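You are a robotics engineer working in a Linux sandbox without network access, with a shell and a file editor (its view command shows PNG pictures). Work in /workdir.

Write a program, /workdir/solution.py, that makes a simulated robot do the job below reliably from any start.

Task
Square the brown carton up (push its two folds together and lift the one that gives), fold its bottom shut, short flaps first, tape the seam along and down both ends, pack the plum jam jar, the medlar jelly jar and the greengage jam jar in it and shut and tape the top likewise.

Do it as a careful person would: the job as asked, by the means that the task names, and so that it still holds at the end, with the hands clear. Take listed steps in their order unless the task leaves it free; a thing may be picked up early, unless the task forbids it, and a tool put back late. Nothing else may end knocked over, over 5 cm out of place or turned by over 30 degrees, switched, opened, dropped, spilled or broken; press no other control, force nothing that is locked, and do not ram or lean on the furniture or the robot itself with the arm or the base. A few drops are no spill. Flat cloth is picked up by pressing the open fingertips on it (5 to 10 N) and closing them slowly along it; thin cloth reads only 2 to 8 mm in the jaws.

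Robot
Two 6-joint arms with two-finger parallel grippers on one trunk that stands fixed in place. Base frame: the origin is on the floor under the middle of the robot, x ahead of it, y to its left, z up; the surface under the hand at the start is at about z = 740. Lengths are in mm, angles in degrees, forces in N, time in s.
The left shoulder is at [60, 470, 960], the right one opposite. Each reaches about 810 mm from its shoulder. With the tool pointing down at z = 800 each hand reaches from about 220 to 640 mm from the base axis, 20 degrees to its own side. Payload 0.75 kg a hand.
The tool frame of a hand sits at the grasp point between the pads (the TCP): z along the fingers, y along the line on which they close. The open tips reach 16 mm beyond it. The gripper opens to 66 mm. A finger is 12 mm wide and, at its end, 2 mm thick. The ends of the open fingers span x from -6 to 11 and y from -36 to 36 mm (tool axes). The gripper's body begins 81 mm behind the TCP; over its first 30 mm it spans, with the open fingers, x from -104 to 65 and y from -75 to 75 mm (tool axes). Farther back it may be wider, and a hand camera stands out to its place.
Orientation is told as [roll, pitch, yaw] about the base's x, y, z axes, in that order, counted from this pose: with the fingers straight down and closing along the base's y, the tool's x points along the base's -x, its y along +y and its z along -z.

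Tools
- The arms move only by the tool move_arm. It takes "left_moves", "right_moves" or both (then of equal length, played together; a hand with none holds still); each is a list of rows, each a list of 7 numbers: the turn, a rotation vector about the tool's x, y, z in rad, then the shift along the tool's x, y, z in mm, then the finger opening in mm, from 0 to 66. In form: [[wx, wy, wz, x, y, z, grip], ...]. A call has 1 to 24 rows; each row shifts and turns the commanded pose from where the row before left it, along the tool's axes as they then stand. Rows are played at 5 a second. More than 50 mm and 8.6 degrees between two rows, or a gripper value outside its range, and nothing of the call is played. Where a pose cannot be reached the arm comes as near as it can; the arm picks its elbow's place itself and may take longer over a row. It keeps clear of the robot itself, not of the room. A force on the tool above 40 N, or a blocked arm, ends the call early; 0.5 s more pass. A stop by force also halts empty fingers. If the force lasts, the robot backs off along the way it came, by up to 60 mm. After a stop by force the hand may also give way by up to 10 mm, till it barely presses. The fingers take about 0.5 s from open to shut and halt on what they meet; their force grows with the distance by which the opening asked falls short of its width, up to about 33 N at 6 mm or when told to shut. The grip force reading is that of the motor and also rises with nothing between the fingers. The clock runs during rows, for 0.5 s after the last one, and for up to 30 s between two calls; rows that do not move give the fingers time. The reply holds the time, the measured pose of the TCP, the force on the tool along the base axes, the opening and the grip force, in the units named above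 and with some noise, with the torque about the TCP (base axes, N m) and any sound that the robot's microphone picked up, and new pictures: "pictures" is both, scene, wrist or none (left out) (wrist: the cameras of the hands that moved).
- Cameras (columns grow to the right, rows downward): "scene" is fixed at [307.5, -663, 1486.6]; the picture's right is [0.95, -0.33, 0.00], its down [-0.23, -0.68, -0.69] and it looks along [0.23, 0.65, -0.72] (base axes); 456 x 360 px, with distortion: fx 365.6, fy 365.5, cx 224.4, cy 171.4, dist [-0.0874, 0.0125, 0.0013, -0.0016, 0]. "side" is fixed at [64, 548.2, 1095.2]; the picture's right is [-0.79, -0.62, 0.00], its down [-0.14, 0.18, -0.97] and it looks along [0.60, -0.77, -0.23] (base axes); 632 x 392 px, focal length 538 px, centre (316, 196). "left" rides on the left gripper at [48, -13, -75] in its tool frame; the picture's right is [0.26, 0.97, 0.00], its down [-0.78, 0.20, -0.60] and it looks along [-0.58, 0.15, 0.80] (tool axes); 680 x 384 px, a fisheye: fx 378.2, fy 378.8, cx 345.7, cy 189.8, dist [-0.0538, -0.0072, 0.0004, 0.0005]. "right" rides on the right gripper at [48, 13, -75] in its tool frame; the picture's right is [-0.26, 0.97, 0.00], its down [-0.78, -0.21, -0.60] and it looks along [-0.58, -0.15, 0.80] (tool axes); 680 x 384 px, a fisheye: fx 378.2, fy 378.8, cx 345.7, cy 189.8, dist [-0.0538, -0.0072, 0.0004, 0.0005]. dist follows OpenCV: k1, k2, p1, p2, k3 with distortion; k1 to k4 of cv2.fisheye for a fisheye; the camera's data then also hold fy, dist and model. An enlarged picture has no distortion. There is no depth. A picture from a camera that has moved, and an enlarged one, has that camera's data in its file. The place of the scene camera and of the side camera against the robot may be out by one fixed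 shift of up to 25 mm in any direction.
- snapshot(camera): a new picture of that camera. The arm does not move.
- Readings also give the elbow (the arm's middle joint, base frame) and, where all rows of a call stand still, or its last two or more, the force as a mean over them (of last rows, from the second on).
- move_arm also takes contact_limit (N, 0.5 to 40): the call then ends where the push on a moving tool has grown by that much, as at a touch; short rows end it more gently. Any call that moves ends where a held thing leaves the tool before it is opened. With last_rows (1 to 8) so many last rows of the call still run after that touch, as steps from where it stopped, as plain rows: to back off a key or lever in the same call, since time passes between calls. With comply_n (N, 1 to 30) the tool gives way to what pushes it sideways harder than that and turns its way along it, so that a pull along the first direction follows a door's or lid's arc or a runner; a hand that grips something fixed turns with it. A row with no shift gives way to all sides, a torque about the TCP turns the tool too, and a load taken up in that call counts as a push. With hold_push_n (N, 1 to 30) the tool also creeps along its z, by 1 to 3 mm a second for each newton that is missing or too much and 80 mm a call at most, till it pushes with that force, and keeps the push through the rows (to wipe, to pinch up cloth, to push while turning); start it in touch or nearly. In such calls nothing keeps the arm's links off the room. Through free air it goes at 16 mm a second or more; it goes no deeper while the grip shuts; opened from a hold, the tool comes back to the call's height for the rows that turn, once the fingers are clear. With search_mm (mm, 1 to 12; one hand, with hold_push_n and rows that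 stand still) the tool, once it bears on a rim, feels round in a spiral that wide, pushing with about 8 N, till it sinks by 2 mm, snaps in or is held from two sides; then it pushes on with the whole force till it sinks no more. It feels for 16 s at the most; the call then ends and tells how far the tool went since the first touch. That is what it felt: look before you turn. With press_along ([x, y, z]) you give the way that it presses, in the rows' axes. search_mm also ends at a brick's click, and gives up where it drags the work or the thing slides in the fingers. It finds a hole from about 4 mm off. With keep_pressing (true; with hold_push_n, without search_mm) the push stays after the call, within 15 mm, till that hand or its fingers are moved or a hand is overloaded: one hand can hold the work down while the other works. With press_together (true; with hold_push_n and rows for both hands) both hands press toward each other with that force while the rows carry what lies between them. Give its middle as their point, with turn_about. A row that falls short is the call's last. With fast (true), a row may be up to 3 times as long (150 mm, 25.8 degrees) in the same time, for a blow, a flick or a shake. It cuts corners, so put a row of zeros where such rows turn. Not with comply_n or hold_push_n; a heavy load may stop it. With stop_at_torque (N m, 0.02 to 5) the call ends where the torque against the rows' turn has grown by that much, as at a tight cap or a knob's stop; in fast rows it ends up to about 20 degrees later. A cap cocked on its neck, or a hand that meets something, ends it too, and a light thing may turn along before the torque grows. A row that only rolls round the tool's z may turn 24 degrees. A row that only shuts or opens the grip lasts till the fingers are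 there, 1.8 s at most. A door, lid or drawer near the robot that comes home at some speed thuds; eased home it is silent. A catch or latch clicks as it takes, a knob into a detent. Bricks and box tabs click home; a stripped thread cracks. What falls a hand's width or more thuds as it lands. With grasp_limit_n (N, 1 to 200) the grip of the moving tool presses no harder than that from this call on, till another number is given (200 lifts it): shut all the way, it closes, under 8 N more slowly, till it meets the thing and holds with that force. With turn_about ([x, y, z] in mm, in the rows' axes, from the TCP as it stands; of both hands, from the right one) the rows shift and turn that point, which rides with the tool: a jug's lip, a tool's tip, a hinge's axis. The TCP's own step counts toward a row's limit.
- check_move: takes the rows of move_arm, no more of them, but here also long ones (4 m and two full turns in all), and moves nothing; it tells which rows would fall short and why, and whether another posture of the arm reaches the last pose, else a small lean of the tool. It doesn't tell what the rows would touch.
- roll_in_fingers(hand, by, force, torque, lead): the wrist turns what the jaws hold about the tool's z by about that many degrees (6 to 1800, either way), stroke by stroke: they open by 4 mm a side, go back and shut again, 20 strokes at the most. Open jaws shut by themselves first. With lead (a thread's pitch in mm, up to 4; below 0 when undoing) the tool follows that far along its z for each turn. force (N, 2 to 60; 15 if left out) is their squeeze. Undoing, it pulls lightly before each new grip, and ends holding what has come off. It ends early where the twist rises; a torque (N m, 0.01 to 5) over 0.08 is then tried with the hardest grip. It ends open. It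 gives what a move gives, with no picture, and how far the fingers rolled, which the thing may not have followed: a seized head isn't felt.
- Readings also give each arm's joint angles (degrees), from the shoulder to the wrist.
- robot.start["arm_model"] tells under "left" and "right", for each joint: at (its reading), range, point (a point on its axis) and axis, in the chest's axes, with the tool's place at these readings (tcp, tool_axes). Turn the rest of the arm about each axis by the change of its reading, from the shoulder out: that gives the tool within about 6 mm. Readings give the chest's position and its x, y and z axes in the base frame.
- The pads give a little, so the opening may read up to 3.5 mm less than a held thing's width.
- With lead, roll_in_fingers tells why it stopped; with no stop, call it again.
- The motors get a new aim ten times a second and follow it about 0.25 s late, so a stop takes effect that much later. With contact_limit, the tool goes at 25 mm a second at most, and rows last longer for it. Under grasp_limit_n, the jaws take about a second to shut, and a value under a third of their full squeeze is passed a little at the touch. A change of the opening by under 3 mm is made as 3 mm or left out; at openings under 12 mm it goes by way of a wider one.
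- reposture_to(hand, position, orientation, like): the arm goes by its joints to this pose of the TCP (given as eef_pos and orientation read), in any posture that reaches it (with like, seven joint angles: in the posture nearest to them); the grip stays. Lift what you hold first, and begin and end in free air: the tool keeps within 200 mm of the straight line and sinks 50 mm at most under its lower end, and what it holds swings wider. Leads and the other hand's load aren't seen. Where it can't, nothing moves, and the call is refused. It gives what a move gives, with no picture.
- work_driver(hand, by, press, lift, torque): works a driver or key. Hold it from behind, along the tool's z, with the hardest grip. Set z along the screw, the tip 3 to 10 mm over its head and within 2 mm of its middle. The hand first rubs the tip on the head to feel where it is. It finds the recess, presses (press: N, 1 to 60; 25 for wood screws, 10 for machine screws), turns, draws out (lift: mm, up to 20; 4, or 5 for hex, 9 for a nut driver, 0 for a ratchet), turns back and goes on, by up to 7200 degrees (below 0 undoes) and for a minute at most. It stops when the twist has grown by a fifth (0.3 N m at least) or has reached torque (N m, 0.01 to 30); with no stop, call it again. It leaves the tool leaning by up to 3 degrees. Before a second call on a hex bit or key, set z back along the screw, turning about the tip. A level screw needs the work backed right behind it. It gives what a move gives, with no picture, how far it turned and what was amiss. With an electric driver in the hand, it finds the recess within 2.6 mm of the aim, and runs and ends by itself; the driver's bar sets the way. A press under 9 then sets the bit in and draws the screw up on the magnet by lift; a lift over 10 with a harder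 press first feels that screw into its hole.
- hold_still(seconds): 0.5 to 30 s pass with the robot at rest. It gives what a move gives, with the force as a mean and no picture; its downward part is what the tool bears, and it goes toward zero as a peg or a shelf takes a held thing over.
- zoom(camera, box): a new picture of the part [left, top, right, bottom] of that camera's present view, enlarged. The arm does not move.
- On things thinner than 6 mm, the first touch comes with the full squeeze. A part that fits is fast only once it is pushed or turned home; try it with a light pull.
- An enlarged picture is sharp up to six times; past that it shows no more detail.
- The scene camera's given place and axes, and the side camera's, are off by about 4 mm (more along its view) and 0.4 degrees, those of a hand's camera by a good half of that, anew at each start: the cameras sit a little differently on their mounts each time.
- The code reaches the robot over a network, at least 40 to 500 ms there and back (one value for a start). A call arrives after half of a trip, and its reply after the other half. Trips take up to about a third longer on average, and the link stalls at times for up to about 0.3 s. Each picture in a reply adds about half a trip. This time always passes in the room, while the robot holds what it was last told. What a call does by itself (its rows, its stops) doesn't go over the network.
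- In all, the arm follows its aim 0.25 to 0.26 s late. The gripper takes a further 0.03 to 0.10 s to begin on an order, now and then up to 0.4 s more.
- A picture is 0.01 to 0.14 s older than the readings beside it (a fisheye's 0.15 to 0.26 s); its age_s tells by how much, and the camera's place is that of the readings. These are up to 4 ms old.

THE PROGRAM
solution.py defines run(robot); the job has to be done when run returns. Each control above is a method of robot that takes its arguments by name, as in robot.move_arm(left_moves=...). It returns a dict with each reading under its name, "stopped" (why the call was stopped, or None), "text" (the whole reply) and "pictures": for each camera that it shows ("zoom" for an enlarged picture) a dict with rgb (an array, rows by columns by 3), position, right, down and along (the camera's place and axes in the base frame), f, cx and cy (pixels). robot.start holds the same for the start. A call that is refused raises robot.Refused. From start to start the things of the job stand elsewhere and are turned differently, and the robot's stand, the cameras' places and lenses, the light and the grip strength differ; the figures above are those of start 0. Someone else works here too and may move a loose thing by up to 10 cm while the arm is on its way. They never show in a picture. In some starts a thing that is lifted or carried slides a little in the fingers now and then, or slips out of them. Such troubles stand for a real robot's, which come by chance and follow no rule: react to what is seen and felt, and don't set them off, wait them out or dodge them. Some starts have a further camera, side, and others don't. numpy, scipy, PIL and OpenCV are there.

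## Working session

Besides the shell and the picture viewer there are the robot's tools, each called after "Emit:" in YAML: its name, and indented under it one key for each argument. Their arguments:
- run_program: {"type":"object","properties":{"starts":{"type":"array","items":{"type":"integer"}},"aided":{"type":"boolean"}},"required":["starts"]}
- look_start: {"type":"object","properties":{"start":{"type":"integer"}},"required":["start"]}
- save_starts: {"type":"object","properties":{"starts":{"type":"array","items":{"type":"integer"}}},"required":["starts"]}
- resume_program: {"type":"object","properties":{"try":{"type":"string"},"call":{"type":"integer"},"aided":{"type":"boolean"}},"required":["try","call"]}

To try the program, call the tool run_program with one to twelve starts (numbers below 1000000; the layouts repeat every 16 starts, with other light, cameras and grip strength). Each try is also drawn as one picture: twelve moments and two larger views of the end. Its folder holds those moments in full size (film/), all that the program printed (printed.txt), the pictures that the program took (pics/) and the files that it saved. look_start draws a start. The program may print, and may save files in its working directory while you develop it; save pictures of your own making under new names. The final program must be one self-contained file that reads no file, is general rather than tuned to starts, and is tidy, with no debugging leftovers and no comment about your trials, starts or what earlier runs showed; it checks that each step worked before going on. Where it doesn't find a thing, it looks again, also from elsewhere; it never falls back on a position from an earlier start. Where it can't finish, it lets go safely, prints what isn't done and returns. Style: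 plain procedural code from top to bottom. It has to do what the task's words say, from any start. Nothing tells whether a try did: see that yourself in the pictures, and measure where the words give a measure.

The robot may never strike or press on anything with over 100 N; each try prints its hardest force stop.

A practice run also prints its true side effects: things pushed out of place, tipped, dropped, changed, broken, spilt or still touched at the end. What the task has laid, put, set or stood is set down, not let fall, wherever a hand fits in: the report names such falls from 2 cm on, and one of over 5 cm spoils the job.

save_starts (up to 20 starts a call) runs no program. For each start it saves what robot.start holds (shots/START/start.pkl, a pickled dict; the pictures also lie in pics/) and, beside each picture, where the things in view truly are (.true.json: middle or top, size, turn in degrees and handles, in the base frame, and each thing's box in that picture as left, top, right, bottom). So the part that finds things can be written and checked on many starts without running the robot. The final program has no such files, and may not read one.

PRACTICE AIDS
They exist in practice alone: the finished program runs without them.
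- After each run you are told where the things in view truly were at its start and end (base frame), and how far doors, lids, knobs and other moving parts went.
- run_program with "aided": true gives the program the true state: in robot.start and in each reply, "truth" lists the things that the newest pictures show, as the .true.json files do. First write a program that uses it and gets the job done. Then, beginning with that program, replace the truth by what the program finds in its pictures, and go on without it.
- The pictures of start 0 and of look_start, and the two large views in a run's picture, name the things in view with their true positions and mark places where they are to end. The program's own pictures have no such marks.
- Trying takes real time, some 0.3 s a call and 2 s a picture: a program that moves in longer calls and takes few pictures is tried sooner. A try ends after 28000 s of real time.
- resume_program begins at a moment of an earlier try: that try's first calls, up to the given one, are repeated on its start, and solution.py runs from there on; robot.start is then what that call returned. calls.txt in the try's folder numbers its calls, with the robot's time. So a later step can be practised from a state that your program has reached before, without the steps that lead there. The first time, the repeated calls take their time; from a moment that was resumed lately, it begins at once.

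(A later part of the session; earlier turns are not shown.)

```bash
cd /workdir; cat src/a_base.py src/b_motion.py
```

```text
"""Sets up the brown carton, tapes its bottom, packs the three jars and tapes its top.

Lengths are in mm and angles in degrees. A pose is (p, R): the point midway between the
fingertips and the tool's axes as columns, both in the room as the calibrated arms see it.
"""
from contextlib import suppress
from types import SimpleNamespace

import cv2
import numpy as np
from scipy.optimize import least_squares
from scipy.spatial import ConvexHull
from scipy.spatial.transform import Rotation

X, Y, Z, STILL = np.eye(4, 3)
HANDS = ("left", "right")
OTHER = {"left": "right", "right": "left"}
SIDE = {"left": 1, "right": -1}
TABLE = 740.0

# What the program knows as it goes: the robot, its last reply, the calibration, the things.
S = SimpleNamespace()


class Trouble(Exception):
    """A step did not work."""


class Unreachable(Trouble):
    """No choice for a step leaves the arm room and reach."""


# ---------------------------------------------------------------- geometry

CROSS = np.cross(np.eye(3), np.eye(3)[:, None]).reshape(3, 9)


def vec(*values):
    return np.array(values, float)


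def norm(v):
    return np.sqrt(np.square(v).sum(-1))


def unit(v):
    return v / norm(v)[..., None]


def level(v):
    return v * vec(1, 1, 0)


def sin(a):
    return np.sin(np.radians(a))


def cos(a):
    return np.cos(np.radians(a))


def azimuth(v):
    return np.degrees(np.arctan2(v[1], v[0]))


def wrap(a, period=360):
    return (a + period / 2) % period - period / 2


def turn(w):
    """The rotation matrices of rotation vectors in degrees."""
    angle = norm(w)[..., None, None] + 1e-12
    K = (w @ CROSS).reshape(w.shape[:-1] + (3, 3)) / angle
    return np.eye(3) + sin(angle) * K + (1 - cos(angle)) * K @ K


def turn_of(R):
    return Rotation.from_matrix(R).as_rotvec(degrees=True)


def heading(a):
    return vec(cos(a), sin(a), 0)


def tool_axes(z, x):
    """The tool's axes with the fingers along z and the camera as nearly toward x as can be."""
    z = unit(z)
    x = unit(x - z * (x @ z))
    return np.column_stack([x, np.cross(z, x), z])


def leaning(toward, tilt, camera):
    """The tool's axes, leaning by tilt from upright so that the hand lies toward a level direction."""
    return tool_axes(-toward * sin(tilt) - Z * cos(tilt), camera)


def moved(pose, shift):
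    return pose[0] + shift, pose[1]


def between(a, b, share):
    return a[0] + (b[0] - a[0]) * share, turn(turn_of(b[1] @ a[1].T) * share) @ a[1]


def block_distance(points, block):
    """Signed distances of points from a block, given as (middle, axes, half sizes)."""
    middle, axes, half = block
    d = np.abs((points - middle) @ axes) - half
    return norm(np.maximum(d, 0)) + np.minimum(d.max(-1), 0)


# ---------------------------------------------------------------- the arms' model

SHOULDER = {"left": vec(60, 470, 960), "right": vec(60, -470, 960)}
UPPER_ARM, FOREARM, WRIST_TO_TCP, TCP_TO_TIP = vec(60, 0, 300), 300.0, 199.8, vec(2.5, 0, 16)
JOINT_LOW, JOINT_HIGH = vec(-175, -104, 20, -175, -105, -175), vec(175, 70, 178, 175, 126, 175)
TOOL_DOWN = np.diag([-1., 1., -1.])
DECK = (vec(-110, 0, 803), np.eye(3), vec(300, 700, 30))

# Balls (x, y, z from the tips in tool axes, radius) that fill a finger and the rest of the hand.
FINGER_BALLS = np.array([(3, 1, -3, 3), (-3, 1, -3, 3), (0, 4, -14, 7), (8, 8, -30, 8), (-8, 8, -30, 8),
                         (15, 12, -48, 10), (-15, 12, -48, 10), (16, 15, -70, 13), (-16, 15, -70, 13)], float)
HAND_BALLS = np.array([(-2, y, -106, 23) for y in (-55, -20, 20, 55)] + [
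    (-89, -8, -133, 27), (-89, 8, -133, 27), (-47, 0, -128, 20), (-2, 0, -146, 36), (-2, 0, -186, 34),
    (-2, 0, -216, 36), (52, 13, -94, 14), (33, 13, -98, 9)], float)


def links(hand, q):
    """TCP, tool axes, elbow and wrist of an ideal arm at joint angles q, or at each row of them."""
    q1, q2, q3, q4, q5, q6 = np.moveaxis(q, -1, 0)[..., None]
    s = -SIDE[hand]
    R = turn(Z * s * q1)
    elbow = SHOULDER[hand] + R @ turn(Y * q2) @ UPPER_ARM
    R = R @ turn(Y * (q2 + q3 - 90))
    wrist = elbow + R[..., 0] * FOREARM
    R = R @ turn(X * s * q4) @ turn(Y * q5) @ turn(X * s * q6) @ turn(Y * 90)
    return wrist + R[..., 2] * WRIST_TO_TCP, R, elbow, wrist


def ideal_joints(hand, tcp, R, flip):
    """Joint angles of an ideal arm for a pose, and the mm by which it is too short. flip: sign of joint 5."""
    s = -SIDE[hand]
    w = tcp - R[:, 2] * WRIST_TO_TCP - SHOULDER[hand]
    a, b = norm(UPPER_ARM), FOREARM
    d = np.clip(norm(w), 30, a + b - 1)
    crank = np.degrees(np.arctan2(UPPER_ARM[0], UPPER_ARM[2]))
    q2 = np.degrees(np.arctan2(norm(w[:2]), w[2]) - np.arccos((a * a + d * d - b * b) / (2 * a * d))) - crank
    q3 = 180 - np.degrees(np.arccos((a * a + b * b - d * d) / (2 * a * b))) + crank
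    M = (turn(Z * azimuth(w)) @ turn(Y * (q2 + q3 - 90))).T @ R @ turn(Y * -90)
    q5 = flip * np.degrees(np.arccos(np.clip(M[0, 0], -1, 1)))
    q4, q6 = azimuth(flip * vec(-M[2, 0], M[1, 0])), azimuth(flip * vec(M[0, 2], M[0, 1]))
    return vec(s * azimuth(w), q2, q3, s * q4, q5, s * q6), norm(w) - d


def true_pose(hand, q, errors=None):
    """Where the fingertips are at joint readings q.

    An arm's errors are three rows: joint offsets, the shift and turn of its base, those of its camera.
    """
    errors = S.errors[hand] if errors is None else errors
    tcp, R = links(hand, q + errors[0])[:2]
    W = turn(errors[1, 3:])
    return SHOULDER[hand] + (tcp + R @ TCP_TO_TIP - SHOULDER[hand]) @ W.T + errors[1, :3], W @ R


def joints_for(hand, pose, flip):
    """Joint readings that put the fingertips at a pose, and the room left to the nearest limit."""
    errors = S.errors[hand]
    W = turn(errors[1, 3:]).T
    tcp = SHOULDER[hand] + W @ (pose[0] - pose[1] @ TCP_TO_TIP - errors[1, :3] - SHOULDER[hand])
    q, short = ideal_joints(hand, tcp, W @ pose[1], flip)
    q = q - errors[0]
    return q, min((q - JOINT_LOW).min(), (JOINT_HIGH - q).min(), flip * q[4] - 3) - abs(short)


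def flip_of(q):
    return 1 if q[4] >= 0 else -1


def carried(balls, pose):
    """Balls given in tool axes, in the room."""
    centres = balls[:, :3] @ np.swapaxes(pose[1], -1, -2) + pose[0][..., None, :]
    return np.concatenate([centres, np.broadcast_to(balls[:, 3:], centres.shape[:-1] + (1,))], -1)


def hand_balls(hand, opening):
    finger = FINGER_BALLS + vec(0, opening / 2, 0, 0)
    return np.vstack([finger, finger * vec(1, -1, 1, 1), HAND_BALLS * vec(1, -SIDE[hand], 1, 1)])


def arm_balls(hand, q, opening):
    """Balls that fill the fingers, the hand, the arm and what it carries."""
    _, _, elbow, wrist = links(hand, q + S.errors[hand][0])
    arm = [wrist + (elbow - wrist) * t for t in np.linspace(.12, 1, 7)]
    arm = np.stack(arm + [elbow + (SHOULDER[hand] - elbow) * t for t in (.15, .3, .45)], -2)
    pose = true_pose(hand, q)
    return np.concatenate([carried(hand_balls(hand, opening), pose), np.insert(arm, 3, 34, -1),
                           carried(S.load[hand], pose)], -2)


def ball_gap(a, b):
    return (norm(a[..., None, :3] - b[..., None, :, :3]) - a[..., None, 3] - b[..., None, :, 3]).min((-1, -2))


def block_gap(balls, blocks):
    return np.min([(block_distance(balls[..., :3], b) - balls[..., 3]).min(-1) for b in blocks], 0)


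# ---------------------------------------------------------------- readings

def read_pose(reply, hand):
    """The TCP's pose as the motors tell it."""
    R = Rotation.from_euler("xyz", reply[hand + "_orientation"], degrees=True).as_matrix() @ TOOL_DOWN
    return np.array(reply[hand + "_eef_pos"], float), R


def read_joints(reply, hand):
    coarse = np.delete(np.array(reply[hand + "_joint angles"], float), 2)
    fine = ideal_joints(hand, *read_pose(reply, hand), flip_of(coarse))[0]
    return np.r_[np.clip(fine[:3], coarse[:3] - .05, coarse[:3] + .05), coarse[3:]]


def take(reply):
    S.reply = reply
    S.joints = {hand: read_joints(reply, hand) for hand in HANDS}
    return reply


def where(hand):
    return true_pose(hand, S.joints[hand])


def aimed(hand):
    return true_pose(hand, S.aim[hand])


def lag(hand):
    """How far the fingertips are from where they are told to be."""
    return where(hand)[0] - aimed(hand)[0]


def width(hand):
    return S.reply[hand + "_gripper_width"]


def wait(seconds):
    take(S.robot.hold_still(seconds=seconds))


# ---------------------------------------------------------------- moving

JOINT_FRICTION, JOINT_STIFFNESS = vec(.1, .55, .45, .28, .22, .17), vec(1.25, 4.6, 4, 1.2, 1.2, .2)
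NOTHING, NOWHERE = np.zeros((0, 4)), np.zeros((1, 4))
FULL_GRIP = 200
HELD_WIDTHS = {"carton": (1.4, 5), "tape gun": (17, 28), "jar": (42, 54)}


def strain(hand, q, force, point):
    """How far the joints must be ordered on to exert a force at a point given in tool axes."""
    p, R = true_pose(hand, q + np.eye(7, 6) * .1)
    places = p + R @ point
    return (places[:6] - places[6]) @ force / np.radians(.1) / 1000 / JOINT_STIFFNESS


def command_for(hand, q):
    """The order that brings the joints to q in spite of their friction, their sag and what they bear."""
    S.lead[hand] = np.clip(S.lead[hand] + (q - S.aim[hand]) / .2, -1, 1)
    S.aim[hand] = q
    sag = vec(0, .7 * sin(q[1] + 11) + .9 * sin(q[1] + q[2]) - .35, .45 * sin(q[1] + q[2]), 0, 0, 0)
    if S.weight[hand]:
        sag -= strain(hand, q, Z * S.weight[hand], S.load[hand][:, :3].mean(0))
    return q + S.lead[hand] * JOINT_FRICTION + S.trim[hand] - sag + strain(hand, q, S.push[hand], S.point[hand])


def start_afresh(hand):
    """Takes the place where the arm stands as its aim."""
    S.aim[hand], S.command[hand] = S.joints[hand], links(hand, S.joints[hand])[:2]
    S.lead[hand], S.trim[hand], S.push[hand], S.unsure[hand] = np.zeros(6), np.zeros(6), STILL, True


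def reposture(hand, q):
    tcp, R = links(hand, q)[:2]
    angles = Rotation.from_matrix(R @ TOOL_DOWN).as_euler("xyz", degrees=True)
    take(S.robot.reposture_to(hand=hand, position=tcp.tolist(), orientation=angles.tolist(), like=np.insert(q, 2, 0).tolist()))
    S.aim[hand], S.command[hand], S.unsure[hand] = q, (tcp, R), False


def play(track, **options):
    """Plays a track: for each row, by hand, joint angles, an opening and a push. Tells whether it ran to its end."""
    rows = {hand: [] for hand in track[0]}
    for step in track:
        old = dict(S.command)
        for hand, (q, S.opening[hand], S.push[hand]) in step.items():
            S.command[hand] = links(hand, command_for(hand, q))[:2]
        parts = int(max(max(norm(S.command[h][0] - old[h][0]) / 49, norm(turn_of(S.command[h][1] @ old[h][1].T)) / 8.4)
                        for h in step)) + 1
        for hand in step:
            poses = [between(old[hand], S.command[hand], k / parts) for k in range(parts + 1)]
            rows[hand] += [[*np.radians(turn_of(a[1].T @ b[1])).tolist(), *((b[0] - a[0]) @ a[1]).tolist(), float(S.opening[hand])]
                           for a, b in zip(poses, poses[1:])]
    count = len(next(iter(rows.values())))
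    for part in np.array_split(np.arange(count), (count + 23) // 24):
        reply = take(S.robot.move_arm(**{h + "_moves": [r[i] for i in part] for h, r in rows.items()}, **options))
        stopped = reply["stopped"] or "out of reach" in reply["text"]
        if stopped:
            note("STOP", reply["stopped"] or [t for t in reply["text"].split("\n") if "out of reach" in t])  #D
            for hand in HANDS if reply["stopped"] else rows:
                start_afresh(hand)
        for hand in rows:
            if S.weight[hand] and (width(hand) < HELD_WIDTHS[S.held[hand]][0] / 2 or "left the tool" in str(stopped)):
                S.weight[hand] = 0
                raise Trouble("the %s has slipped out of the fingers" % S.held[hand])
        if stopped:
            return False
    return True


def goal(hand, pose=None, opening=None, push=None):
    """A waypoint: a hand's pose, opening and the force that it exerts. What is left out stays."""
    return {hand: (pose, opening, push)}


def glide(*waypoints, speed=20, spin=5, **options):
    """Moves the fingertips along straight lines. speed and spin are the most mm and degrees of a row."""
    hands = [h for h in HANDS if any(h in w for w in waypoints)]
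    now, track = {h: (aimed(h), S.opening[h], S.push[h]) for h in hands}, []
    for waypoint in waypoints:
        then = {h: [old if new is None else new for old, new in zip(now[h], waypoint.get(h, now[h]))] for h in hands}
        count = int(max(max(norm(then[h][0][0] - now[h][0][0]) / speed, norm(then[h][2] - now[h][2]) / 2.5,
                            norm(turn_of(then[h][0][1] @ now[h][0][1].T)) / spin) for h in hands) + .99)
        for share in np.linspace(0, 1, max(count, 1) + 1)[1:]:
            found = {h: joints_for(h, between(now[h][0], then[h][0], share), flip_of(S.aim[h])) for h in hands}
            last = {h: track[-1][h][0] if track else S.aim[h] for h in hands}
            if any(room < 0 or np.abs(q - last[h]).max() > 90 for h, (q, room) in found.items()):
                note("REACH", found)  #D
                raise Trouble("a move is out of the arm's reach")
            track.append({h: (found[h][0], then[h][1], now[h][2] + (then[h][2] - now[h][2]) * share) for h in hands})
        now = then
    return play(track, **options)


def go(hand, *poses, **options):
    return glide(*[goal(hand, pose) for pose in poses], **options)


def shift(hand, by, **options):
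    return go(hand, moved(aimed(hand), by), **options)


def grip(hand, opening, **options):
    return glide(*[goal(hand, opening=opening)] * 2, **options)


def take_hold(hand, thing, squeeze=FULL_GRIP):
    grip(hand, 0, grasp_limit_n=squeeze)
    note("hold", thing, width(hand), lag(hand))  #D
    if not HELD_WIDTHS[thing][0] < width(hand) < HELD_WIDTHS[thing][1]:
        raise Trouble("the fingers have missed the %s" % thing)
    S.held[hand] = thing


def let_go(hand, opening):
    S.held[hand], S.load[hand], S.weight[hand], S.point[hand] = None, NOTHING, 0, STILL
    grip(hand, opening)


def touch_down(*hands):
    """Lowers the fingertips till they bear on something. Returns the heights at which they do."""
    for _ in range(9):
        sinking = [h for h in hands if lag(h)[2] + S.reply[h + "_ft_force"][2] < 16]
        if sinking:
            glide({h: (moved(aimed(h), -Z * 2.5), None, None) for h in sinking})
    note("touch", *[(where(h)[0][2], lag(h)[2], S.reply[h + "_ft_force"][2]) for h in hands])  #D
    return {h: where(h)[0][2] for h in hands}


def correct(hand, most, gain=.9, way=None):
    """Trims a hand's orders by what it falls short of its aim, but not the way it pushes. Returns that, in mm."""
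    p, R = where(hand)
    way = S.push[hand] / (norm(S.push[hand]) + 1e-9) if way is None else way
    off = lag(hand) + (R - aimed(hand)[1]) @ S.point[hand]
    short = S.aim[hand] - joints_for(hand, (p - way * (off @ way), R), flip_of(S.aim[hand]))[0]
    off = norm(off - way * (off @ way))
    if off > 1.5:
        S.trim[hand] = np.clip(S.trim[hand] + short * gain, -most, most)
        S.lead[hand] = np.clip(S.lead[hand] + short / .1, -1, 1)
    return off


def settle(*hands, most=2):
    """Trims the orders, by at most so many degrees, till the hands stand where they are aimed."""
    for _ in range(3):
        off = [goal(h) for h in hands if correct(h, most) > 1.5]
        if not off:
            return
        glide(*[dict(item for waypoint in off for item in waypoint.items())] * 2)


def slacken(*hands):
    for hand in hands:
        S.trim[hand] = np.zeros(6)


def force_through(*waypoints, **options):
    """Moves along waypoints against a load, trimming the orders at each."""
    for waypoint in waypoints:
        if not glide(waypoint, **options):
            raise Trouble("a hand is blocked")
        for hand in waypoint:
            correct(hand, vec(7, 3, 3, 4, 6, 4), .7)


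# ---------------------------------------------------------------- finding a way

FIXED = [DECK, (vec(0, 0, TABLE - 50), np.eye(3), vec(2000, 2000, 50)), (vec(-220, 0, 1200), np.eye(3), vec(80, 150, 400))] + [
    (p - Z * 60, np.eye(3), vec(60, 80, 80)) for p in SHOULDER.values()]
PACE = vec(6, 5, 6, 9, 8, 12)
REST = vec(10, -25, 85, 0, 95, 10)


def obstacles(*but):
    return FIXED + [block for name, blocks in S.things.items() if name not in but for block in blocks]


def clearance(hand, q, opening, blocks, other=None):
    """The gap between an arm at q and the blocks or the other arm."""
    balls = arm_balls(hand, q, opening)
    other = arm_balls(OTHER[hand], S.aim[OTHER[hand]], S.opening[OTHER[hand]]) if other is None else other
    return np.minimum(block_gap(balls, blocks), ball_gap(balls, other) - 12)


def joint_line(a, b, pace=PACE):
    return np.linspace(a, b, int(np.abs((b - a) / pace).max()) + 2)[1:]


def find_way(hand, end, opening):
    """Corners of a free path of the joints, found by growing two random trees toward each other."""
    blocks, start = obstacles(), S.aim[hand]
    ends = np.array([start, end])
    snug = np.minimum(clearance(hand, ends, opening, blocks), 22) - 2

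    def free(a, b):
        q = joint_line(a, b, PACE / 4)
        away = np.abs((q[:, None] - ends) / PACE).max(-1)
        return (clearance(hand, q, opening, blocks) > np.minimum((snug + 4 * away).min(1), 20)).all()

    trees, random = [[[start]], [[end]]], np.random.default_rng(1)
    way = [start, end] if free(start, end) else None
    for attempt in range(1500):
        if way:
            break
        mine, theirs = trees[attempt % 2], trees[1 - attempt % 2]
        middle = start + (end - start) * random.random()
        target = middle + (REST - middle) * random.random() * vec(1, 1, 1, .3, .3, .3) + random.normal(size=6) * PACE * 3
        branch = min(mine, key=lambda b: norm((b[-1] - target) / PACE))
        new = joint_line(branch[-1], np.clip(target, JOINT_LOW + 4, JOINT_HIGH - 4), PACE * random.uniform(1, 6))[0]
        if abs(new[4]) > 12 and free(branch[-1], new):
            mine.append(branch + [new])
            other = min(theirs, key=lambda b: norm((b[-1] - new) / PACE))
            if free(new, other[-1]):
                way = (mine[-1] + other[::-1])[::1 if attempt % 2 == 0 else -1]
    if not way:
        raise Trouble("no free way for the %s arm" % hand)
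    corners = [0]
    while corners[-1] < len(way) - 1:
        here = corners[-1]
        corners.append(next(k for k in range(len(way) - 1, here, -1) if k == here + 1 or free(way[here], way[k])))
    return [way[k] for k in corners]


def travel(hand, q, opening=None, pace=1.0):
    """Takes an arm through free air to joint angles q."""
    opening = S.opening[hand] if opening is None else opening
    for _ in range(2):
        if S.unsure[hand]:
            reposture(hand, S.joints[hand])
        S.trim[hand] = np.zeros(6)
        corners = find_way(hand, q, max(opening, S.opening[hand]))
        steps = np.vstack([joint_line(a, b, PACE * pace) for a, b in zip(corners, corners[1:])])
        steps = steps[np.abs(steps[:, 4]) > min(6, abs(q[4]) - .1)]
        flips = np.flatnonzero(np.diff(np.sign(np.r_[S.aim[hand][4], steps[:, 4]])))
        for k, part in enumerate(np.split(steps, flips)):
            if k:
                reposture(hand, part[0])
            if len(part) and not play([{hand: (step, opening, STILL)} for step in part]):
                break
        else:
            return
    raise Trouble("the %s arm was stopped on its way" % hand)


def rest(*hands):
    for hand in hands:
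        travel(hand, REST)


def posture(hand, ways, opening=66, but=(), other=None, least=-1e9, spare=1):
    """Of several ways, each a list of poses, the one that the arm follows with most room.

    Returns its number and the joint angles at its first pose. least is the gap that it has to keep,
    spare the degrees to the joints' limits.
    """
    best, blocks = (-1e9, None, None), [b for b in obstacles(*but) if b is not FIXED[1]]
    for number, poses in enumerate(ways):
        for flip in (1, -1):
            q, room = map(np.array, zip(*[joints_for(hand, pose, flip) for pose in poses]))
            if room.min() < spare or np.abs(np.diff(q, axis=0)).max(initial=0) > 100:
                continue
            gap = clearance(hand, q, opening, blocks, other).min()
            score = min(room.min(), 15) + 2 * min(gap, 12) - .01 * np.abs(q[0] - S.aim[hand]).sum()
            if gap > least and score > best[0]:
                best = score, number, q[0]
    if best[1] is None:
        raise Trouble("the %s arm cannot reach" % hand)
    best[0] > 25 or note("posture", hand, *best)  #D
    return best[1:]


def first_that_works(plan, choices):
    for choice in choices:
        with suppress(Trouble):
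            return choice, plan(choice)
    raise Unreachable("the arm has no room or reach for a step")
```

```bash
cd /workdir; cat dev/yt.py; diff /tmp/src_084/h_tape.py src/h_tape.py; ls runs | tail -20
```

```text
OFF=vec(5,-1.5,0)
def roller_truth():
    if D.fake or not D.dense or (aimed('right')[0]-S.box.middle)@seam()[0]<-30: return
    D.T={t['name']:t for t in S.robot.snapshot(camera='scene')['truth']}
    if 'red tape gun' not in D.T: D.T.update({t['name']:t for t in S.robot.snapshot(camera='right')['truth']})
    t=D.T.get('red tape gun'); b=true_box(D.T)
    if not t or not b: return
    c,h=np.array(t['centre']),np.array(t['handles'][0]); p,R=where('right'); O0,G0=held_gun(S.seat,twist_of(R,S.push['right'])); O0=p+R@O0; G0=R@G0
    def f(x):
        G=turn(x)@G0; return np.r_[(G@vec(93.4,17,0)-(c-h)),np.degrees(np.arccos(G[2,2]))-t['tilt'],x*.02]
    G=turn(least_squares(f,np.zeros(3)).x)@G0; r=c-G@vec(-138.5,50.5,-1)
    a=unit(level(b.axes[:,0])); a=a*np.sign(a@heading(-20)); B=np.array([a,Z,np.cross(a,Z)]); u,v,w=(B@G).T
    note('   TRUE roller',np.round(B@(r-b.middle-Z*49.75)),'e',np.degrees(np.arctan2(-u[1],u[0])),'axis',np.degrees(w[:2]),'model err',np.round(B@(O0-S.box.middle-r+b.middle)),'box',np.round(B@(b.middle-S.box.middle)),wrap(azimuth(a)-azimuth(seam()[0])))
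def fake_hooks():
    global see_gun
    see_gun=lambda:1
    if STATE:
        global locate_gun, fit_gun
        def locate_gun(): S.gun_home=S.gun_home or S.gun
        def fit_gun(v,p,y,*a): return S.gun,1
        global take_hold
        def take_hold(h,t,*a): S.held[h]=t
        global width
        def width(h): return 50
def gun_truth(tag):
    if D.fake: return
    for cam in ('scene','right'):
        t={t['name']:t for t in S.robot.snapshot(camera=cam).get('truth') or []}.get('red tape gun')
        if t: break
    if not t: return note('  gun',tag,'unseen')
    c,h=np.array(t['centre']),np.array(t['handles'][0]); d=c-h
    note('  gun',tag,'h-tip',np.round(h-where('right')[0]),'cz',c[2],'droop',-np.degrees(np.arcsin(d[2]/norm(d))),'tilt',t.get('tilt'),'w',round(width('right')),'lag',np.round(lag('right')))
201c201,202
<     pivot = level(gun[0] + gun[1] @ vec(8, 32, 0)) + Z * TABLE + turn(np.cross(Z, nose) * droop) @ (Z * 22 - nose * back)
---
>     ahead = (nose * 30 + Z * 7) * ramp(droop, 60, 90)  # The nose is trailed at first, since an upright gun cannot give way.
>     pivot = level(gun[0] + gun[1] @ vec(8, 32, 0)) + Z * TABLE + ahead + turn(np.cross(Z, nose) * droop) @ (Z * 22 - nose * back)
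210c211
<         side = 1 if back == GUN_TAIL else np.sign(S.gun[1][2, 2])
---
>         side = np.sign((S.gun_home if back == GUN_TAIL else S.gun)[1][2, 2])
233c234,235
<     truth("hang"); note(D.T.get("red tape gun"), width("right"))  #D
---
>     gun_truth("lifted")  #D
>     grip("right", 0, grasp_limit_n=FULL_GRIP)
237,240c239,244
<     truth("hang"); note(D.T.get("red tape gun"), width("right"))  #D
<     go("right", down[0], speed=6)
<     S.weight["right"] = 0
<     go("right", *down[1:], speed=10)
---
>     gun_truth("hang")  #D
>     for pose, share in zip(down, (1, .8, .6, .4, .4, .3, .3, .2, .1, 0)):
>         S.weight["right"] = GUN_WEIGHT * share
>         if not go("right", pose, speed=8):
>             raise Trouble("the tape gun does not lie down")
>         gun_truth(share)  #D
082_start207
082_start209
082_start210
082_start212
082_start6
083_start205
084_start1000
084_start1001
084_start1002
084_start1003
084_start1004
084_start1005
084_start1006
084_start1007
084_start1008
084_start1009
085_start1000
085_start139
085_start23
085_start6
```

```bash
cd /workdir; for s in 1000 6 23 139; do echo == $s; grep -v "^\s*score\|^gun \[" runs/085_start$s/log.txt | cut -c1-170 | head -75; done | head -200; grep -n "GUN_PARTS\|GUN_MIDDLE\|GUN_FROM_ABOVE" -A6 src/c_vision.py | head -60
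```

```text
== 1000
calibrated (248 -264 -89) 6 (-0.95 -0.02 -0.06 2.8 -0.36 -0.3) (-0.71 0.15 0.39 1.8 -1.3 1.3)
plum jam jar:((378 -18 0) 0 0.86) medlar jelly jar:((478 170 0) 0 0.7) greengage jam jar:((326 158 0) 0 0.88) ((420 -512 0) 16 0.74) ((635 -200 0) -4 0.89)
gun (420 -512 23) (0.44 0.14 2.8) 1 (419 -515 769) 22
gun (377 -514 74) (-3.1 -2 2.4) 0.31 (419 -515 769) 22
CK a t 137.2
FLIP 0 (420 -512) 23 -1
gun (419 -514 23) (-1.5 -1.7 -0.09) 1 (419 -515 769) 22
hold tape gun 22 (-0.29 0.25 -1)
  gun lifted h-tip (10 4 -37) cz 923 droop 79 tilt 94 w 22 lag (-0 1 2)
  gun hang h-tip (-13 -3 -43) cz 920 droop 76 tilt 100 w 22 lag (1 -1 -1)
  gun 1 h-tip (-17 -4 -42) cz 892 droop 80 tilt 96 w 22 lag (4 -1 8)
  gun 0.8 h-tip (-20 -5 -41) cz 892 droop 82 tilt 92 w 22 lag (4 0 11)
  gun 0.6 h-tip (-22 -4 -40) cz 888 droop 85 tilt 90 w 22 lag (6 0 18)
  gun 0.4 h-tip (-24 7 -34) cz 867 droop 80 tilt 90 w 28 lag (5 -0 11)
  gun 0.4 h-tip (-25 14 -30) cz 847 droop 69 tilt 90 w 34 lag (3 -0 7)
  gun 0.3 h-tip (-27 20 -28) cz 828 droop 60 tilt 90 w 38 lag (6 3 13)
STOP stopped in row 7 (right hand): the force on the tool passed its limit at 41 N (the readings are from after the stop); the commanded pose is now the measured one
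TROUBLE the tape gun does not lie down
File "solution.py", line 2413, in run if 'experiment' in globals(): begin(robot); S.tries=0; resumed(); experiment() File "solution.py", line 2455, in experiment except T
== 6
calibrated (260 -229 -93) 6 (0.45 0.1 -0.33 0.55 -0.17 -2.7) (0.05 -0.51 0.72 -2.4 1.9 2.3)
plum jam jar:((378 234 0) 0 0.87) medlar jelly jar:((318 154 0) 0 0.89) greengage jam jar:((410 30 0) 0 0.88) ((472 -512 0) 0 0.75) ((510 -220 0) 4 0.96)
gun (474 -510 2.2) (2 2.5 2.2) 1 (483 -506 769) 2
gun (475 -508 23) (2.5 -0.05 -0.98) 0.36 (483 -506 769) 2
CK a t 119.8
FLIP 0 (474 -510) 2.2 -1
gun (472 -511 1.1) (-2.2 -1.7 -1.1) 1 (483 -506 769) 2
hold tape gun 22 (-1.1 -0.11 -0.96)
  gun lifted h-tip (27 5 -35) cz 927 droop 79 tilt 85 w 22 lag (-1 -0 4)
  gun hang h-tip (16 9 -41) cz 934 droop 57 tilt 121 w 22 lag (-0 -1 -0)
  gun 1 h-tip (17 9 -41) cz 900 droop 58 tilt 121 w 22 lag (-1 -1 1)
  gun 0.8 h-tip (11 9 -42) cz 886 droop 63 tilt 115 w 22 lag (1 -1 -3)
  gun 0.6 h-tip (15 8 -40) cz 882 droop 60 tilt 119 w 22 lag (1 -1 0)
  gun 0.4 h-tip (23 7 -37) cz 871 droop 50 tilt 129 w 22 lag (-0 0 -3)
  gun 0.4 h-tip (29 7 -33) cz 859 droop 42 tilt 137 w 22 lag (-1 0 -2)
  gun 0.3 h-tip (35 7 -29) cz 842 droop 33 tilt 146 w 22 lag (-2 0 -3)
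  gun 0.3 h-tip (41 7 -23) cz 823 droop 24 tilt 156 w 22 lag (-2 -0 -3)
  gun 0.2 h-tip (46 7 -18) cz 800 droop 14 tilt 166 w 22 lag (-4 0 -4)
  gun 0.1 h-tip (50 6 -10) cz 777 droop 4.2 tilt 176 w 22 lag (-5 -0 -3)
STOP stopped in row 7 (right hand): the force on the tool passed its limit at 44 N (the readings are from after the stop); the commanded pose is now the measured one
TROUBLE the tape gun does not lie down
  gun after unseen
gun (215 -458 158) (4.1 -1.2 1.9) 0.18 (483 -497 767) 3
gun (480 -509 -0.19) (12.6 -4.5 -4.2) 0.83 (483 -497 767) 3
FLIP 1 (474 -510) 2.2 1
gun (472 -504 1.7) (-7.3 5.1 1.9) 0.78 (482 -495 767) 2
hold tape gun 22 (0.92 0.21 1)
  gun lifted h-tip (17 5 -35) cz 926 droop 78 tilt 97 w 22 lag (1 1 3)
  gun hang h-tip (23 10 -36) cz 931 droop 61 tilt 63 w 22 lag (-0 1 -5)
  gun 1 h-tip (23 8 -36) cz 902 droop 61 tilt 63 w 22 lag (-1 -0 1)
  gun 0.8 h-tip (20 8 -36) cz 889 droop 67 tilt 69 w 22 lag (0 -2 -4)
  gun 0.6 h-tip (23 7 -34) cz 885 droop 64 tilt 66 w 22 lag (1 -1 1)
  gun 0.4 h-tip (31 6 -30) cz 875 droop 53 tilt 54 w 22 lag (-1 -1 -3)
  gun 0.4 h-tip (36 7 -27) cz 863 droop 44 tilt 45 w 22 lag (-1 -1 -3)
  gun 0.3 h-tip (42 7 -21) cz 847 droop 35 tilt 35 w 22 lag (-2 -1 -3)
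  gun 0.3 h-tip (47 6 -15) cz 829 droop 25 tilt 26 w 22 lag (-3 -1 -3)
  gun 0.2 h-tip (50 6 -9) cz 807 droop 15.3 tilt 16 w 22 lag (-4 -0 -3)
  gun 0.1 h-tip (53 5 -2) cz 783 droop 6 tilt 6 w 22 lag (-5 -1 -3)
  gun 0 h-tip (53 6 8) cz 773 droop -6 tilt 6 w 22 lag (0 -2 6)
STOP stopped in row 2 (right hand): the force on the tool passed its limit at 43 N (the readings are from after the stop); the commanded pose is now the measured one
gun (476 -518 1.2) (-1.8 3.7 1.2) 0.97 (487 -515 769) 1
gun (399 -544 211) (-3.1 5.5 3.4) 0.34 (487 -515 769) 1
FLIP 2 (464 -530) -48 -1
gun (476 -520 0.3) (-0.31 -1.9 -0.91) 1 (487 -515 769) 1
hold tape gun 22 (3.3 -0.41 1.8)
  gun lifted h-tip (27 5 -31) cz 930 droop 78 tilt 84 w 22 lag (-0 -0 3)
  gun hang h-tip (14 7 -38) cz 936 droop 64 tilt 115 w 22 lag (2 -1 4)
  gun 1 h-tip (13 7 -38) cz 899 droop 64 tilt 114 w 22 lag (0 -0 1)
  gun 0.8 h-tip (10 10 -37) cz 891 droop 69 tilt 108 w 22 lag (1 -3 1)
  gun 0.6 h-tip (14 5 -36) cz 885 droop 62 tilt 116 w 22 lag (2 -3 1)
  gun 0.4 h-tip (18 -1 -35) cz 873 droop 52 tilt 127 w 22 lag (0 -2 -1)
  gun 0.4 h-tip (22 -6 -31) cz 860 droop 43 tilt 136 w 22 lag (-1 -2 -3)
  gun 0.3 h-tip (26 -12 -28) cz 844 droop 34 tilt 145 w 22 lag (-1 -2 -1)
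  gun 0.3 h-tip (29 -16 -22) cz 824 droop 24 tilt 156 w 22 lag (-1 -2 -2)
  gun 0.2 h-tip (33 -20 -16) cz 802 droop 14 tilt 166 w 22 lag (-2 -2 -4)
  gun 0.1 h-tip (35 -24 -10) cz 778 droop 4.2 tilt 176 w 22 lag (-3 -1 -3)
STOP stopped in row 7 (right hand): the force on the tool passed its limit at 40 N (the readings are from after the stop); the commanded pose is now the measured one
TROUBLE the tape gun does not lie down
  gun after unseen
gun (349 -324 114) (-5.6 -2.9 5.6) 0.33 (481 -521 767) -50
gun (473 -503 319) (7 -9 -4.7) 0.54 (481 -521 767) -50
gun (495 -547 294) (4.6 7 1.8) 0.45 (483 -519 768) -50
gun (486 -514 319) (-0.4 -12.5 -8.9) 0.74 (483 -519 768) -50
gun (501 -544 296) (6.7 10.2 3.9) 0.49 (483 -518 767) -50
gun (479 -520 314) (5.4 -6.1 -2.2) 0.8 (483 -518 767) -50
FLIP 3 (474 -510) 2.2 1
gun (475 -525 -52) (-4.8 -5 -6.1) 0.81 (486 -515 767) -50
hold tape gun 22 (-1.3 0.63 -0.86)
  gun lifted h-tip (15 -1 -34) cz 926 droop 77 tilt 98 w 22 lag (1 -0 2)
  gun hang h-tip (21 10 -34) cz 935 droop 61 tilt 63 w 22 lag (-0 -0 -3)
  gun 1 h-tip (21 9 -35) cz 902 droop 61 tilt 63 w 22 lag (-1 -1 0)
  gun 0.8 h-tip (17 8 -35) cz 889 droop 67 tilt 69 w 22 lag (1 -0 -5)
  gun 0.6 h-tip (20 7 -34) cz 885 droop 63 tilt 65 w 22 lag (1 -1 -0)
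  gun 0.4 h-tip (28 6 -31) cz 875 droop 52 tilt 54 w 22 lag (-1 -1 -3)
  gun 0.4 h-tip (34 6 -26) cz 863 droop 43 tilt 44 w 22 lag (-1 -0 -4)
== 23
calibrated (454 -260 -119) 6 (1.6 0.26 0.14 -3.3 -1.5 1.2) (0.26 0.05 0.88 -1.9 0.4 -0.86)
plum jam jar:((354 206 0) 0 0.86) medlar jelly jar:((590 -14 0) 0 0.71) greengage jam jar:((318 62 0) 0 0.85) ((476 -604 0) 356 0.85) ((690 -285 0) 0 0.95)
gun (477 -607 1.6) (1.3 1.4 1.6) 1 (483 -606 769) 2
gun (433 -618 72) (-6.9 -2 -0.34) 0.41 (483 -606 769) 2
CK a t 147.6
FLIP 0 (477 -607) 1.6 -1
gun (477 -609 1.4) (-0.56 -2 -0.19) 1 (483 -606 769) 2
hold tape gun 22 (-1.7 2.1 -0.35)
  gun lifted h-tip (21 3 -33) cz 924 droop 79 tilt 87 w 22 lag (-1 2 0)
  gun hang h-tip (-1 4 -40) cz 924 droop 72 tilt 104 w 22 lag (0 1 -1)
  gun 1 h-tip (-1 4 -41) cz 892 droop 72 tilt 105 w 22 lag (0 1 4)
  gun 0.8 h-tip (5 4 -41) cz 888 droop 65 tilt 113 w 22 lag (2 -1 -2)
  gun 0.6 h-tip (11 4 -39) cz 881 droop 58 tilt 120 w 22 lag (1 1 -3)
  gun 0.4 h-tip (19 4 -36) cz 870 droop 49 tilt 130 w 22 lag (-2 0 -6)
  gun 0.4 h-tip (25 4 -33) cz 858 droop 42 tilt 137 w 22 lag (-1 2 -3)
  gun 0.3 h-tip (32 4 -29) cz 841 droop 33 tilt 147 w 22 lag (-2 2 -4)
  gun 0.3 h-tip (37 4 -24) cz 822 droop 24 tilt 156 w 22 lag (-3 3 -4)
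  gun 0.2 h-tip (42 4 -17) cz 800 droop 13.9 tilt 166 w 22 lag (-2 2 -4)
  gun 0.1 h-tip (48 3 -10) cz 777 droop 4.2 tilt 176 w 22 lag (-6 3 -4)
  gun 0 h-tip (48 4 9) cz 767 droop -3.6 tilt 176 w 22 lag (1 2 3)
gun (546 -598 185) (0.86 -3 0.81) 0.46 (484 -594 767) 2
gun (480 -603 0.56) (2.9 -4.1 0.56) 0.9 (484 -594 767) 2
FLIP 1 (477 -607) 1.6 1
gun (477 -598 0.88) (-3.7 4.9 0.32) 0.78 (483 -594 767) 2
hold tape gun 22 (-0.04 0.47 -0.66)
  gun lifted h-tip (13 2 -36) cz 922 droop 77 tilt 96 w 22 lag (-2 -1 -1)
  gun hang h-tip (12 4 -37) cz 928 droop 70 tilt 73 w 22 lag (0 1 -2)
  gun 1 h-tip (12 4 -38) cz 896 droop 69 tilt 72 w 22 lag (0 0 3)
  gun 0.8 h-tip (10 3 -37) cz 891 droop 73 tilt 75 w 22 lag (2 2 3)
  gun 0.6 h-tip (19 3 -36) cz 884 droop 62 tilt 63 w 22 lag (2 -1 -2)
  gun 0.4 h-tip (27 3 -31) cz 874 droop 52 tilt 53 w 22 lag (1 1 -4)
  gun 0.4 h-tip (32 3 -27) cz 863 droop 44 tilt 44 w 22 lag (1 3 -3)
  gun 0.3 h-tip (39 4 -22) cz 847 droop 35 tilt 35 w 22 lag (-1 0 -3)
  gun 0.3 h-tip (44 3 -16) cz 828 droop 25 tilt 25 w 22 lag (-2 1 -3)
  gun 0.2 h-tip (48 4 -9) cz 807 droop 15.4 tilt 15 w 22 lag (-3 1 -3)
  gun 0.1 h-tip (50 3 -2) cz 782 droop 5.4 tilt 5 w 22 lag (-4 3 -4)
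  gun 0 h-tip (51 4 9) cz 773 droop -6 tilt 6 w 22 lag (-1 1 5)
gun (480 -606 1.9) (-1.6 0.73 1.9) 0.99 (485 -606 769) 2
gun (402 -636 214) (-6.9 2.6 1.8) 0.39 (485 -606 769) 2
FLIP 2 (467 -627) -48 -1
gun (478 -609 1.8) (-1.3 -2.7 -0.14) 1 (485 -606 769) 2
hold tape gun 22 (0.41 1.6 -0.46)
  gun lifted h-tip (22 3 -33) cz 925 droop 78 tilt 85 w 22 lag (1 1 0)
  gun hang h-tip (2 9 -38) cz 926 droop 73 tilt 104 w 22 lag (1 0 -0)
  gun 1 h-tip (2 9 -39) cz 893 droop 73 tilt 104 w 22 lag (3 1 2)
  gun 0.8 h-tip (6 5 -39) cz 889 droop 67 tilt 111 w 22 lag (4 -0 -2)
  gun 0.6 h-tip (10 0 -37) cz 881 droop 58 tilt 120 w 22 lag (2 1 -5)
  gun 0.4 h-tip (15 -6 -34) cz 871 droop 49 tilt 129 w 22 lag (2 -1 -7)
  gun 0.4 h-tip (19 -11 -31) cz 859 droop 42 tilt 137 w 22 lag (1 0 -5)
  gun 0.3 h-tip (23 -15 -27) cz 842 droop 33 tilt 147 w 22 lag (-0 2 -5)
  gun 0.3 h-tip (26 -20 -23) cz 823 droop 23 tilt 156 w 22 lag (1 1 -3)
  gun 0.2 h-tip (30 -24 -17) cz 801 droop 13.4 tilt 166 w 22 lag (-1 3 -4)
  gun 0.1 h-tip (33 -27 -11) cz 776 droop 3.6 tilt 176 w 22 lag (-2 2 -5)
  gun 0 h-tip (33 -28 10) cz 767 droop -3.6 tilt 176 w 22 lag (3 -1 2)
gun (569 -739 314) (-6.4 -4.5 -2.1) 0.34 (479 -618 767) -48
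gun (473 -623 311) (-2.1 -0.45 -0.9) 0.77 (479 -618 767) -48
FLIP 3 (477 -607) 1.6 1
gun (470 -620 -49) (-3.1 2.7 -0.47) 0.8 (479 -616 767) -49
hold tape gun 22 (-1 -0.71 -0.51)
  gun lifted h-tip (9 -2 -36) cz 924 droop 78 tilt 96 w 22 lag (-1 0 2)
  gun hang h-tip (12 4 -37) cz 930 droop 69 tilt 72 w 22 lag (1 0 1)
  gun 1 h-tip (12 3 -38) cz 896 droop 69 tilt 72 w 22 lag (1 -1 3)
  gun 0.8 h-tip (9 3 -37) cz 891 droop 74 tilt 76 w 22 lag (3 -2 3)
  gun 0.6 h-tip (19 2 -35) cz 884 droop 63 tilt 64 w 22 lag (2 -1 -2)
  gun 0.4 h-tip (27 3 -31) cz 874 droop 53 tilt 54 w 22 lag (1 -1 -3)
  gun 0.4 h-tip (33 3 -26) cz 863 droop 44 tilt 45 w 22 lag (0 -0 -3)
  gun 0.3 h-tip (39 3 -22) cz 847 droop 34 tilt 35 w 22 lag (-0 0 -4)
  gun 0.3 h-tip (43 3 -16) cz 829 droop 25 tilt 25 w 22 lag (-0 0 -3)
  gun 0.2 h-tip (48 3 -9) cz 807 droop 15.3 tilt 15 w 22 lag (-0 -0 -4)
  gun 0.1 h-tip (50 4 -2) cz 783 droop 5.4 tilt 6 w 22 lag (-2 -0 -4)
  gun 0 h-tip (51 4 9) cz 773 droop -6.1 tilt 6 w 22 lag (-1 -1 5)
gun (480 -607 2.7) (-1.2 0.04 2.7) 0.99 (485 -606 769) 3
gun (404 -635 214) (-5.8 7.1 5.7) 0.34 (485 -606 769) 3
CK b t 466.7
gun (478 -608 2.9) (-2.3 -1.6 0.15) 1 (485 -606 769) 3
== 139
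calibrated (473 -189 -83) 6 (-1.1 0.15 0.47 3.7 -0.62 -1.2) (-0.68 -0.05 -0.18 2.4 -0.49 0.08)
plum jam jar:((542 94 0) 0 0.85) medlar jelly jar:((398 34 0) 0 0.84) greengage jam jar:((354 118 0) 0 0.92) ((500 -584 0) 344 0.76) ((710 -265 0) 0 0.93)
gun (500 -583 350) (-0.07 0.99 1.7) 1 (496 -585 769) -11
gun (456 -582 80) (-12.2 14.2 4) 0.34 (496 -585 769) -11
CK a t 135.1
FLIP 0 (500 -583) -10.3 -1
gun (498 -586 -11.3) (-1.7 -3 -1) 1 (496 -585 769) -11
hold tape gun 22 (1.6 -1.2 0.5)
  gun lifted h-tip (12 -2 -35) cz 923 droop 79 tilt 87 w 22 lag (1 -1 1)
  gun hang h-tip (-7 1 -42) cz 923 droop 72 tilt 105 w 22 lag (1 0 -1)
  gun 1 h-tip (-7 1 -41) cz 892 droop 71 tilt 106 w 22 lag (2 0 3)
  gun 0.8 h-tip (-2 0 -40) cz 888 droop 66 tilt 112 w 22 lag (2 -1 -1)
  gun 0.6 h-tip (4 -1 -39) cz 881 droop 58 tilt 121 w 22 lag (0 0 -3)
  gun 0.4 h-tip (11 -2 -36) cz 870 droop 49 tilt 130 w 22 lag (-1 0 -6)
  gun 0.4 h-tip (17 -3 -33) cz 857 droop 42 tilt 138 w 22 lag (-1 -0 -5)
  gun 0.3 h-tip (24 -5 -28) cz 841 droop 32 tilt 147 w 22 lag (-3 1 -6)
  gun 0.3 h-tip (29 -6 -24) cz 822 droop 23 tilt 157 w 22 lag (-4 0 -5)
  gun 0.2 h-tip (34 -7 -17) cz 799 droop 13.4 tilt 167 w 22 lag (-4 1 -6)
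  gun 0.1 h-tip (38 -7 -10) cz 776 droop 3.6 tilt 176 w 22 lag (-7 0 -6)
  gun 0 h-tip (39 -7 8) cz 767 droop -3.6 tilt 176 w 22 lag (1 -2 4)
gun (571 -599 161) (3.1 -3.7 0.7) 0.43 (499 -578 767) -10
gun (505 -581 349) (-2.7 -2.1 -3.2) 0.95 (499 -578 767) -10
FLIP 1 (500 -583) -10.3 1
gun (503 -579 -11.4) (-2 2 -0.25) 0.78 (499 -577 767) -11
hold tape gun 22 (-1.9 0.08 -1)
  gun lifted h-tip (5 -2 -37) cz 922 droop 77 tilt 96 w 22 lag (1 -0 1)
  gun hang h-tip (2 -2 -39) cz 926 droop 71 tilt 74 w 22 lag (-0 -1 -1)
89:GUN_PARTS, GUN_MIDDLE = [(GUN_HANDLE, "red"), (GUN_ROLL, "tape")], vec(-138.5, 50.5, 0)
90:GUN_FROM_ABOVE = {1: GUN_PARTS + [(drum(vec(-104.4, 57.1, 24), 36.6, .5), "red")],
91-                  -1: [(np.minimum(GUN_HANDLE, vec(-181, 99, 99)), "red"), (GUN_ROLL[GUN_ROLL[:, 1] > 76], "tape")]}
92-
93-JARS = {"plum jam jar": "purple", "medlar jelly jar": "orange", "greengage jam jar": "green"}
94-JAR_RADIUS, JAR_HEIGHT = 25.5, 64.0
95-LID_CHECK = cv2.getStructuringElement(cv2.MORPH_ELLIPSE, (13, 13))  # Fills the white checks on the lids.
96-JAR_PARTS = [(np.vstack([drum(Z * 25, JAR_RADIUS, 24), drum(Z * 58, 24.5, 6)]), "other")]
```

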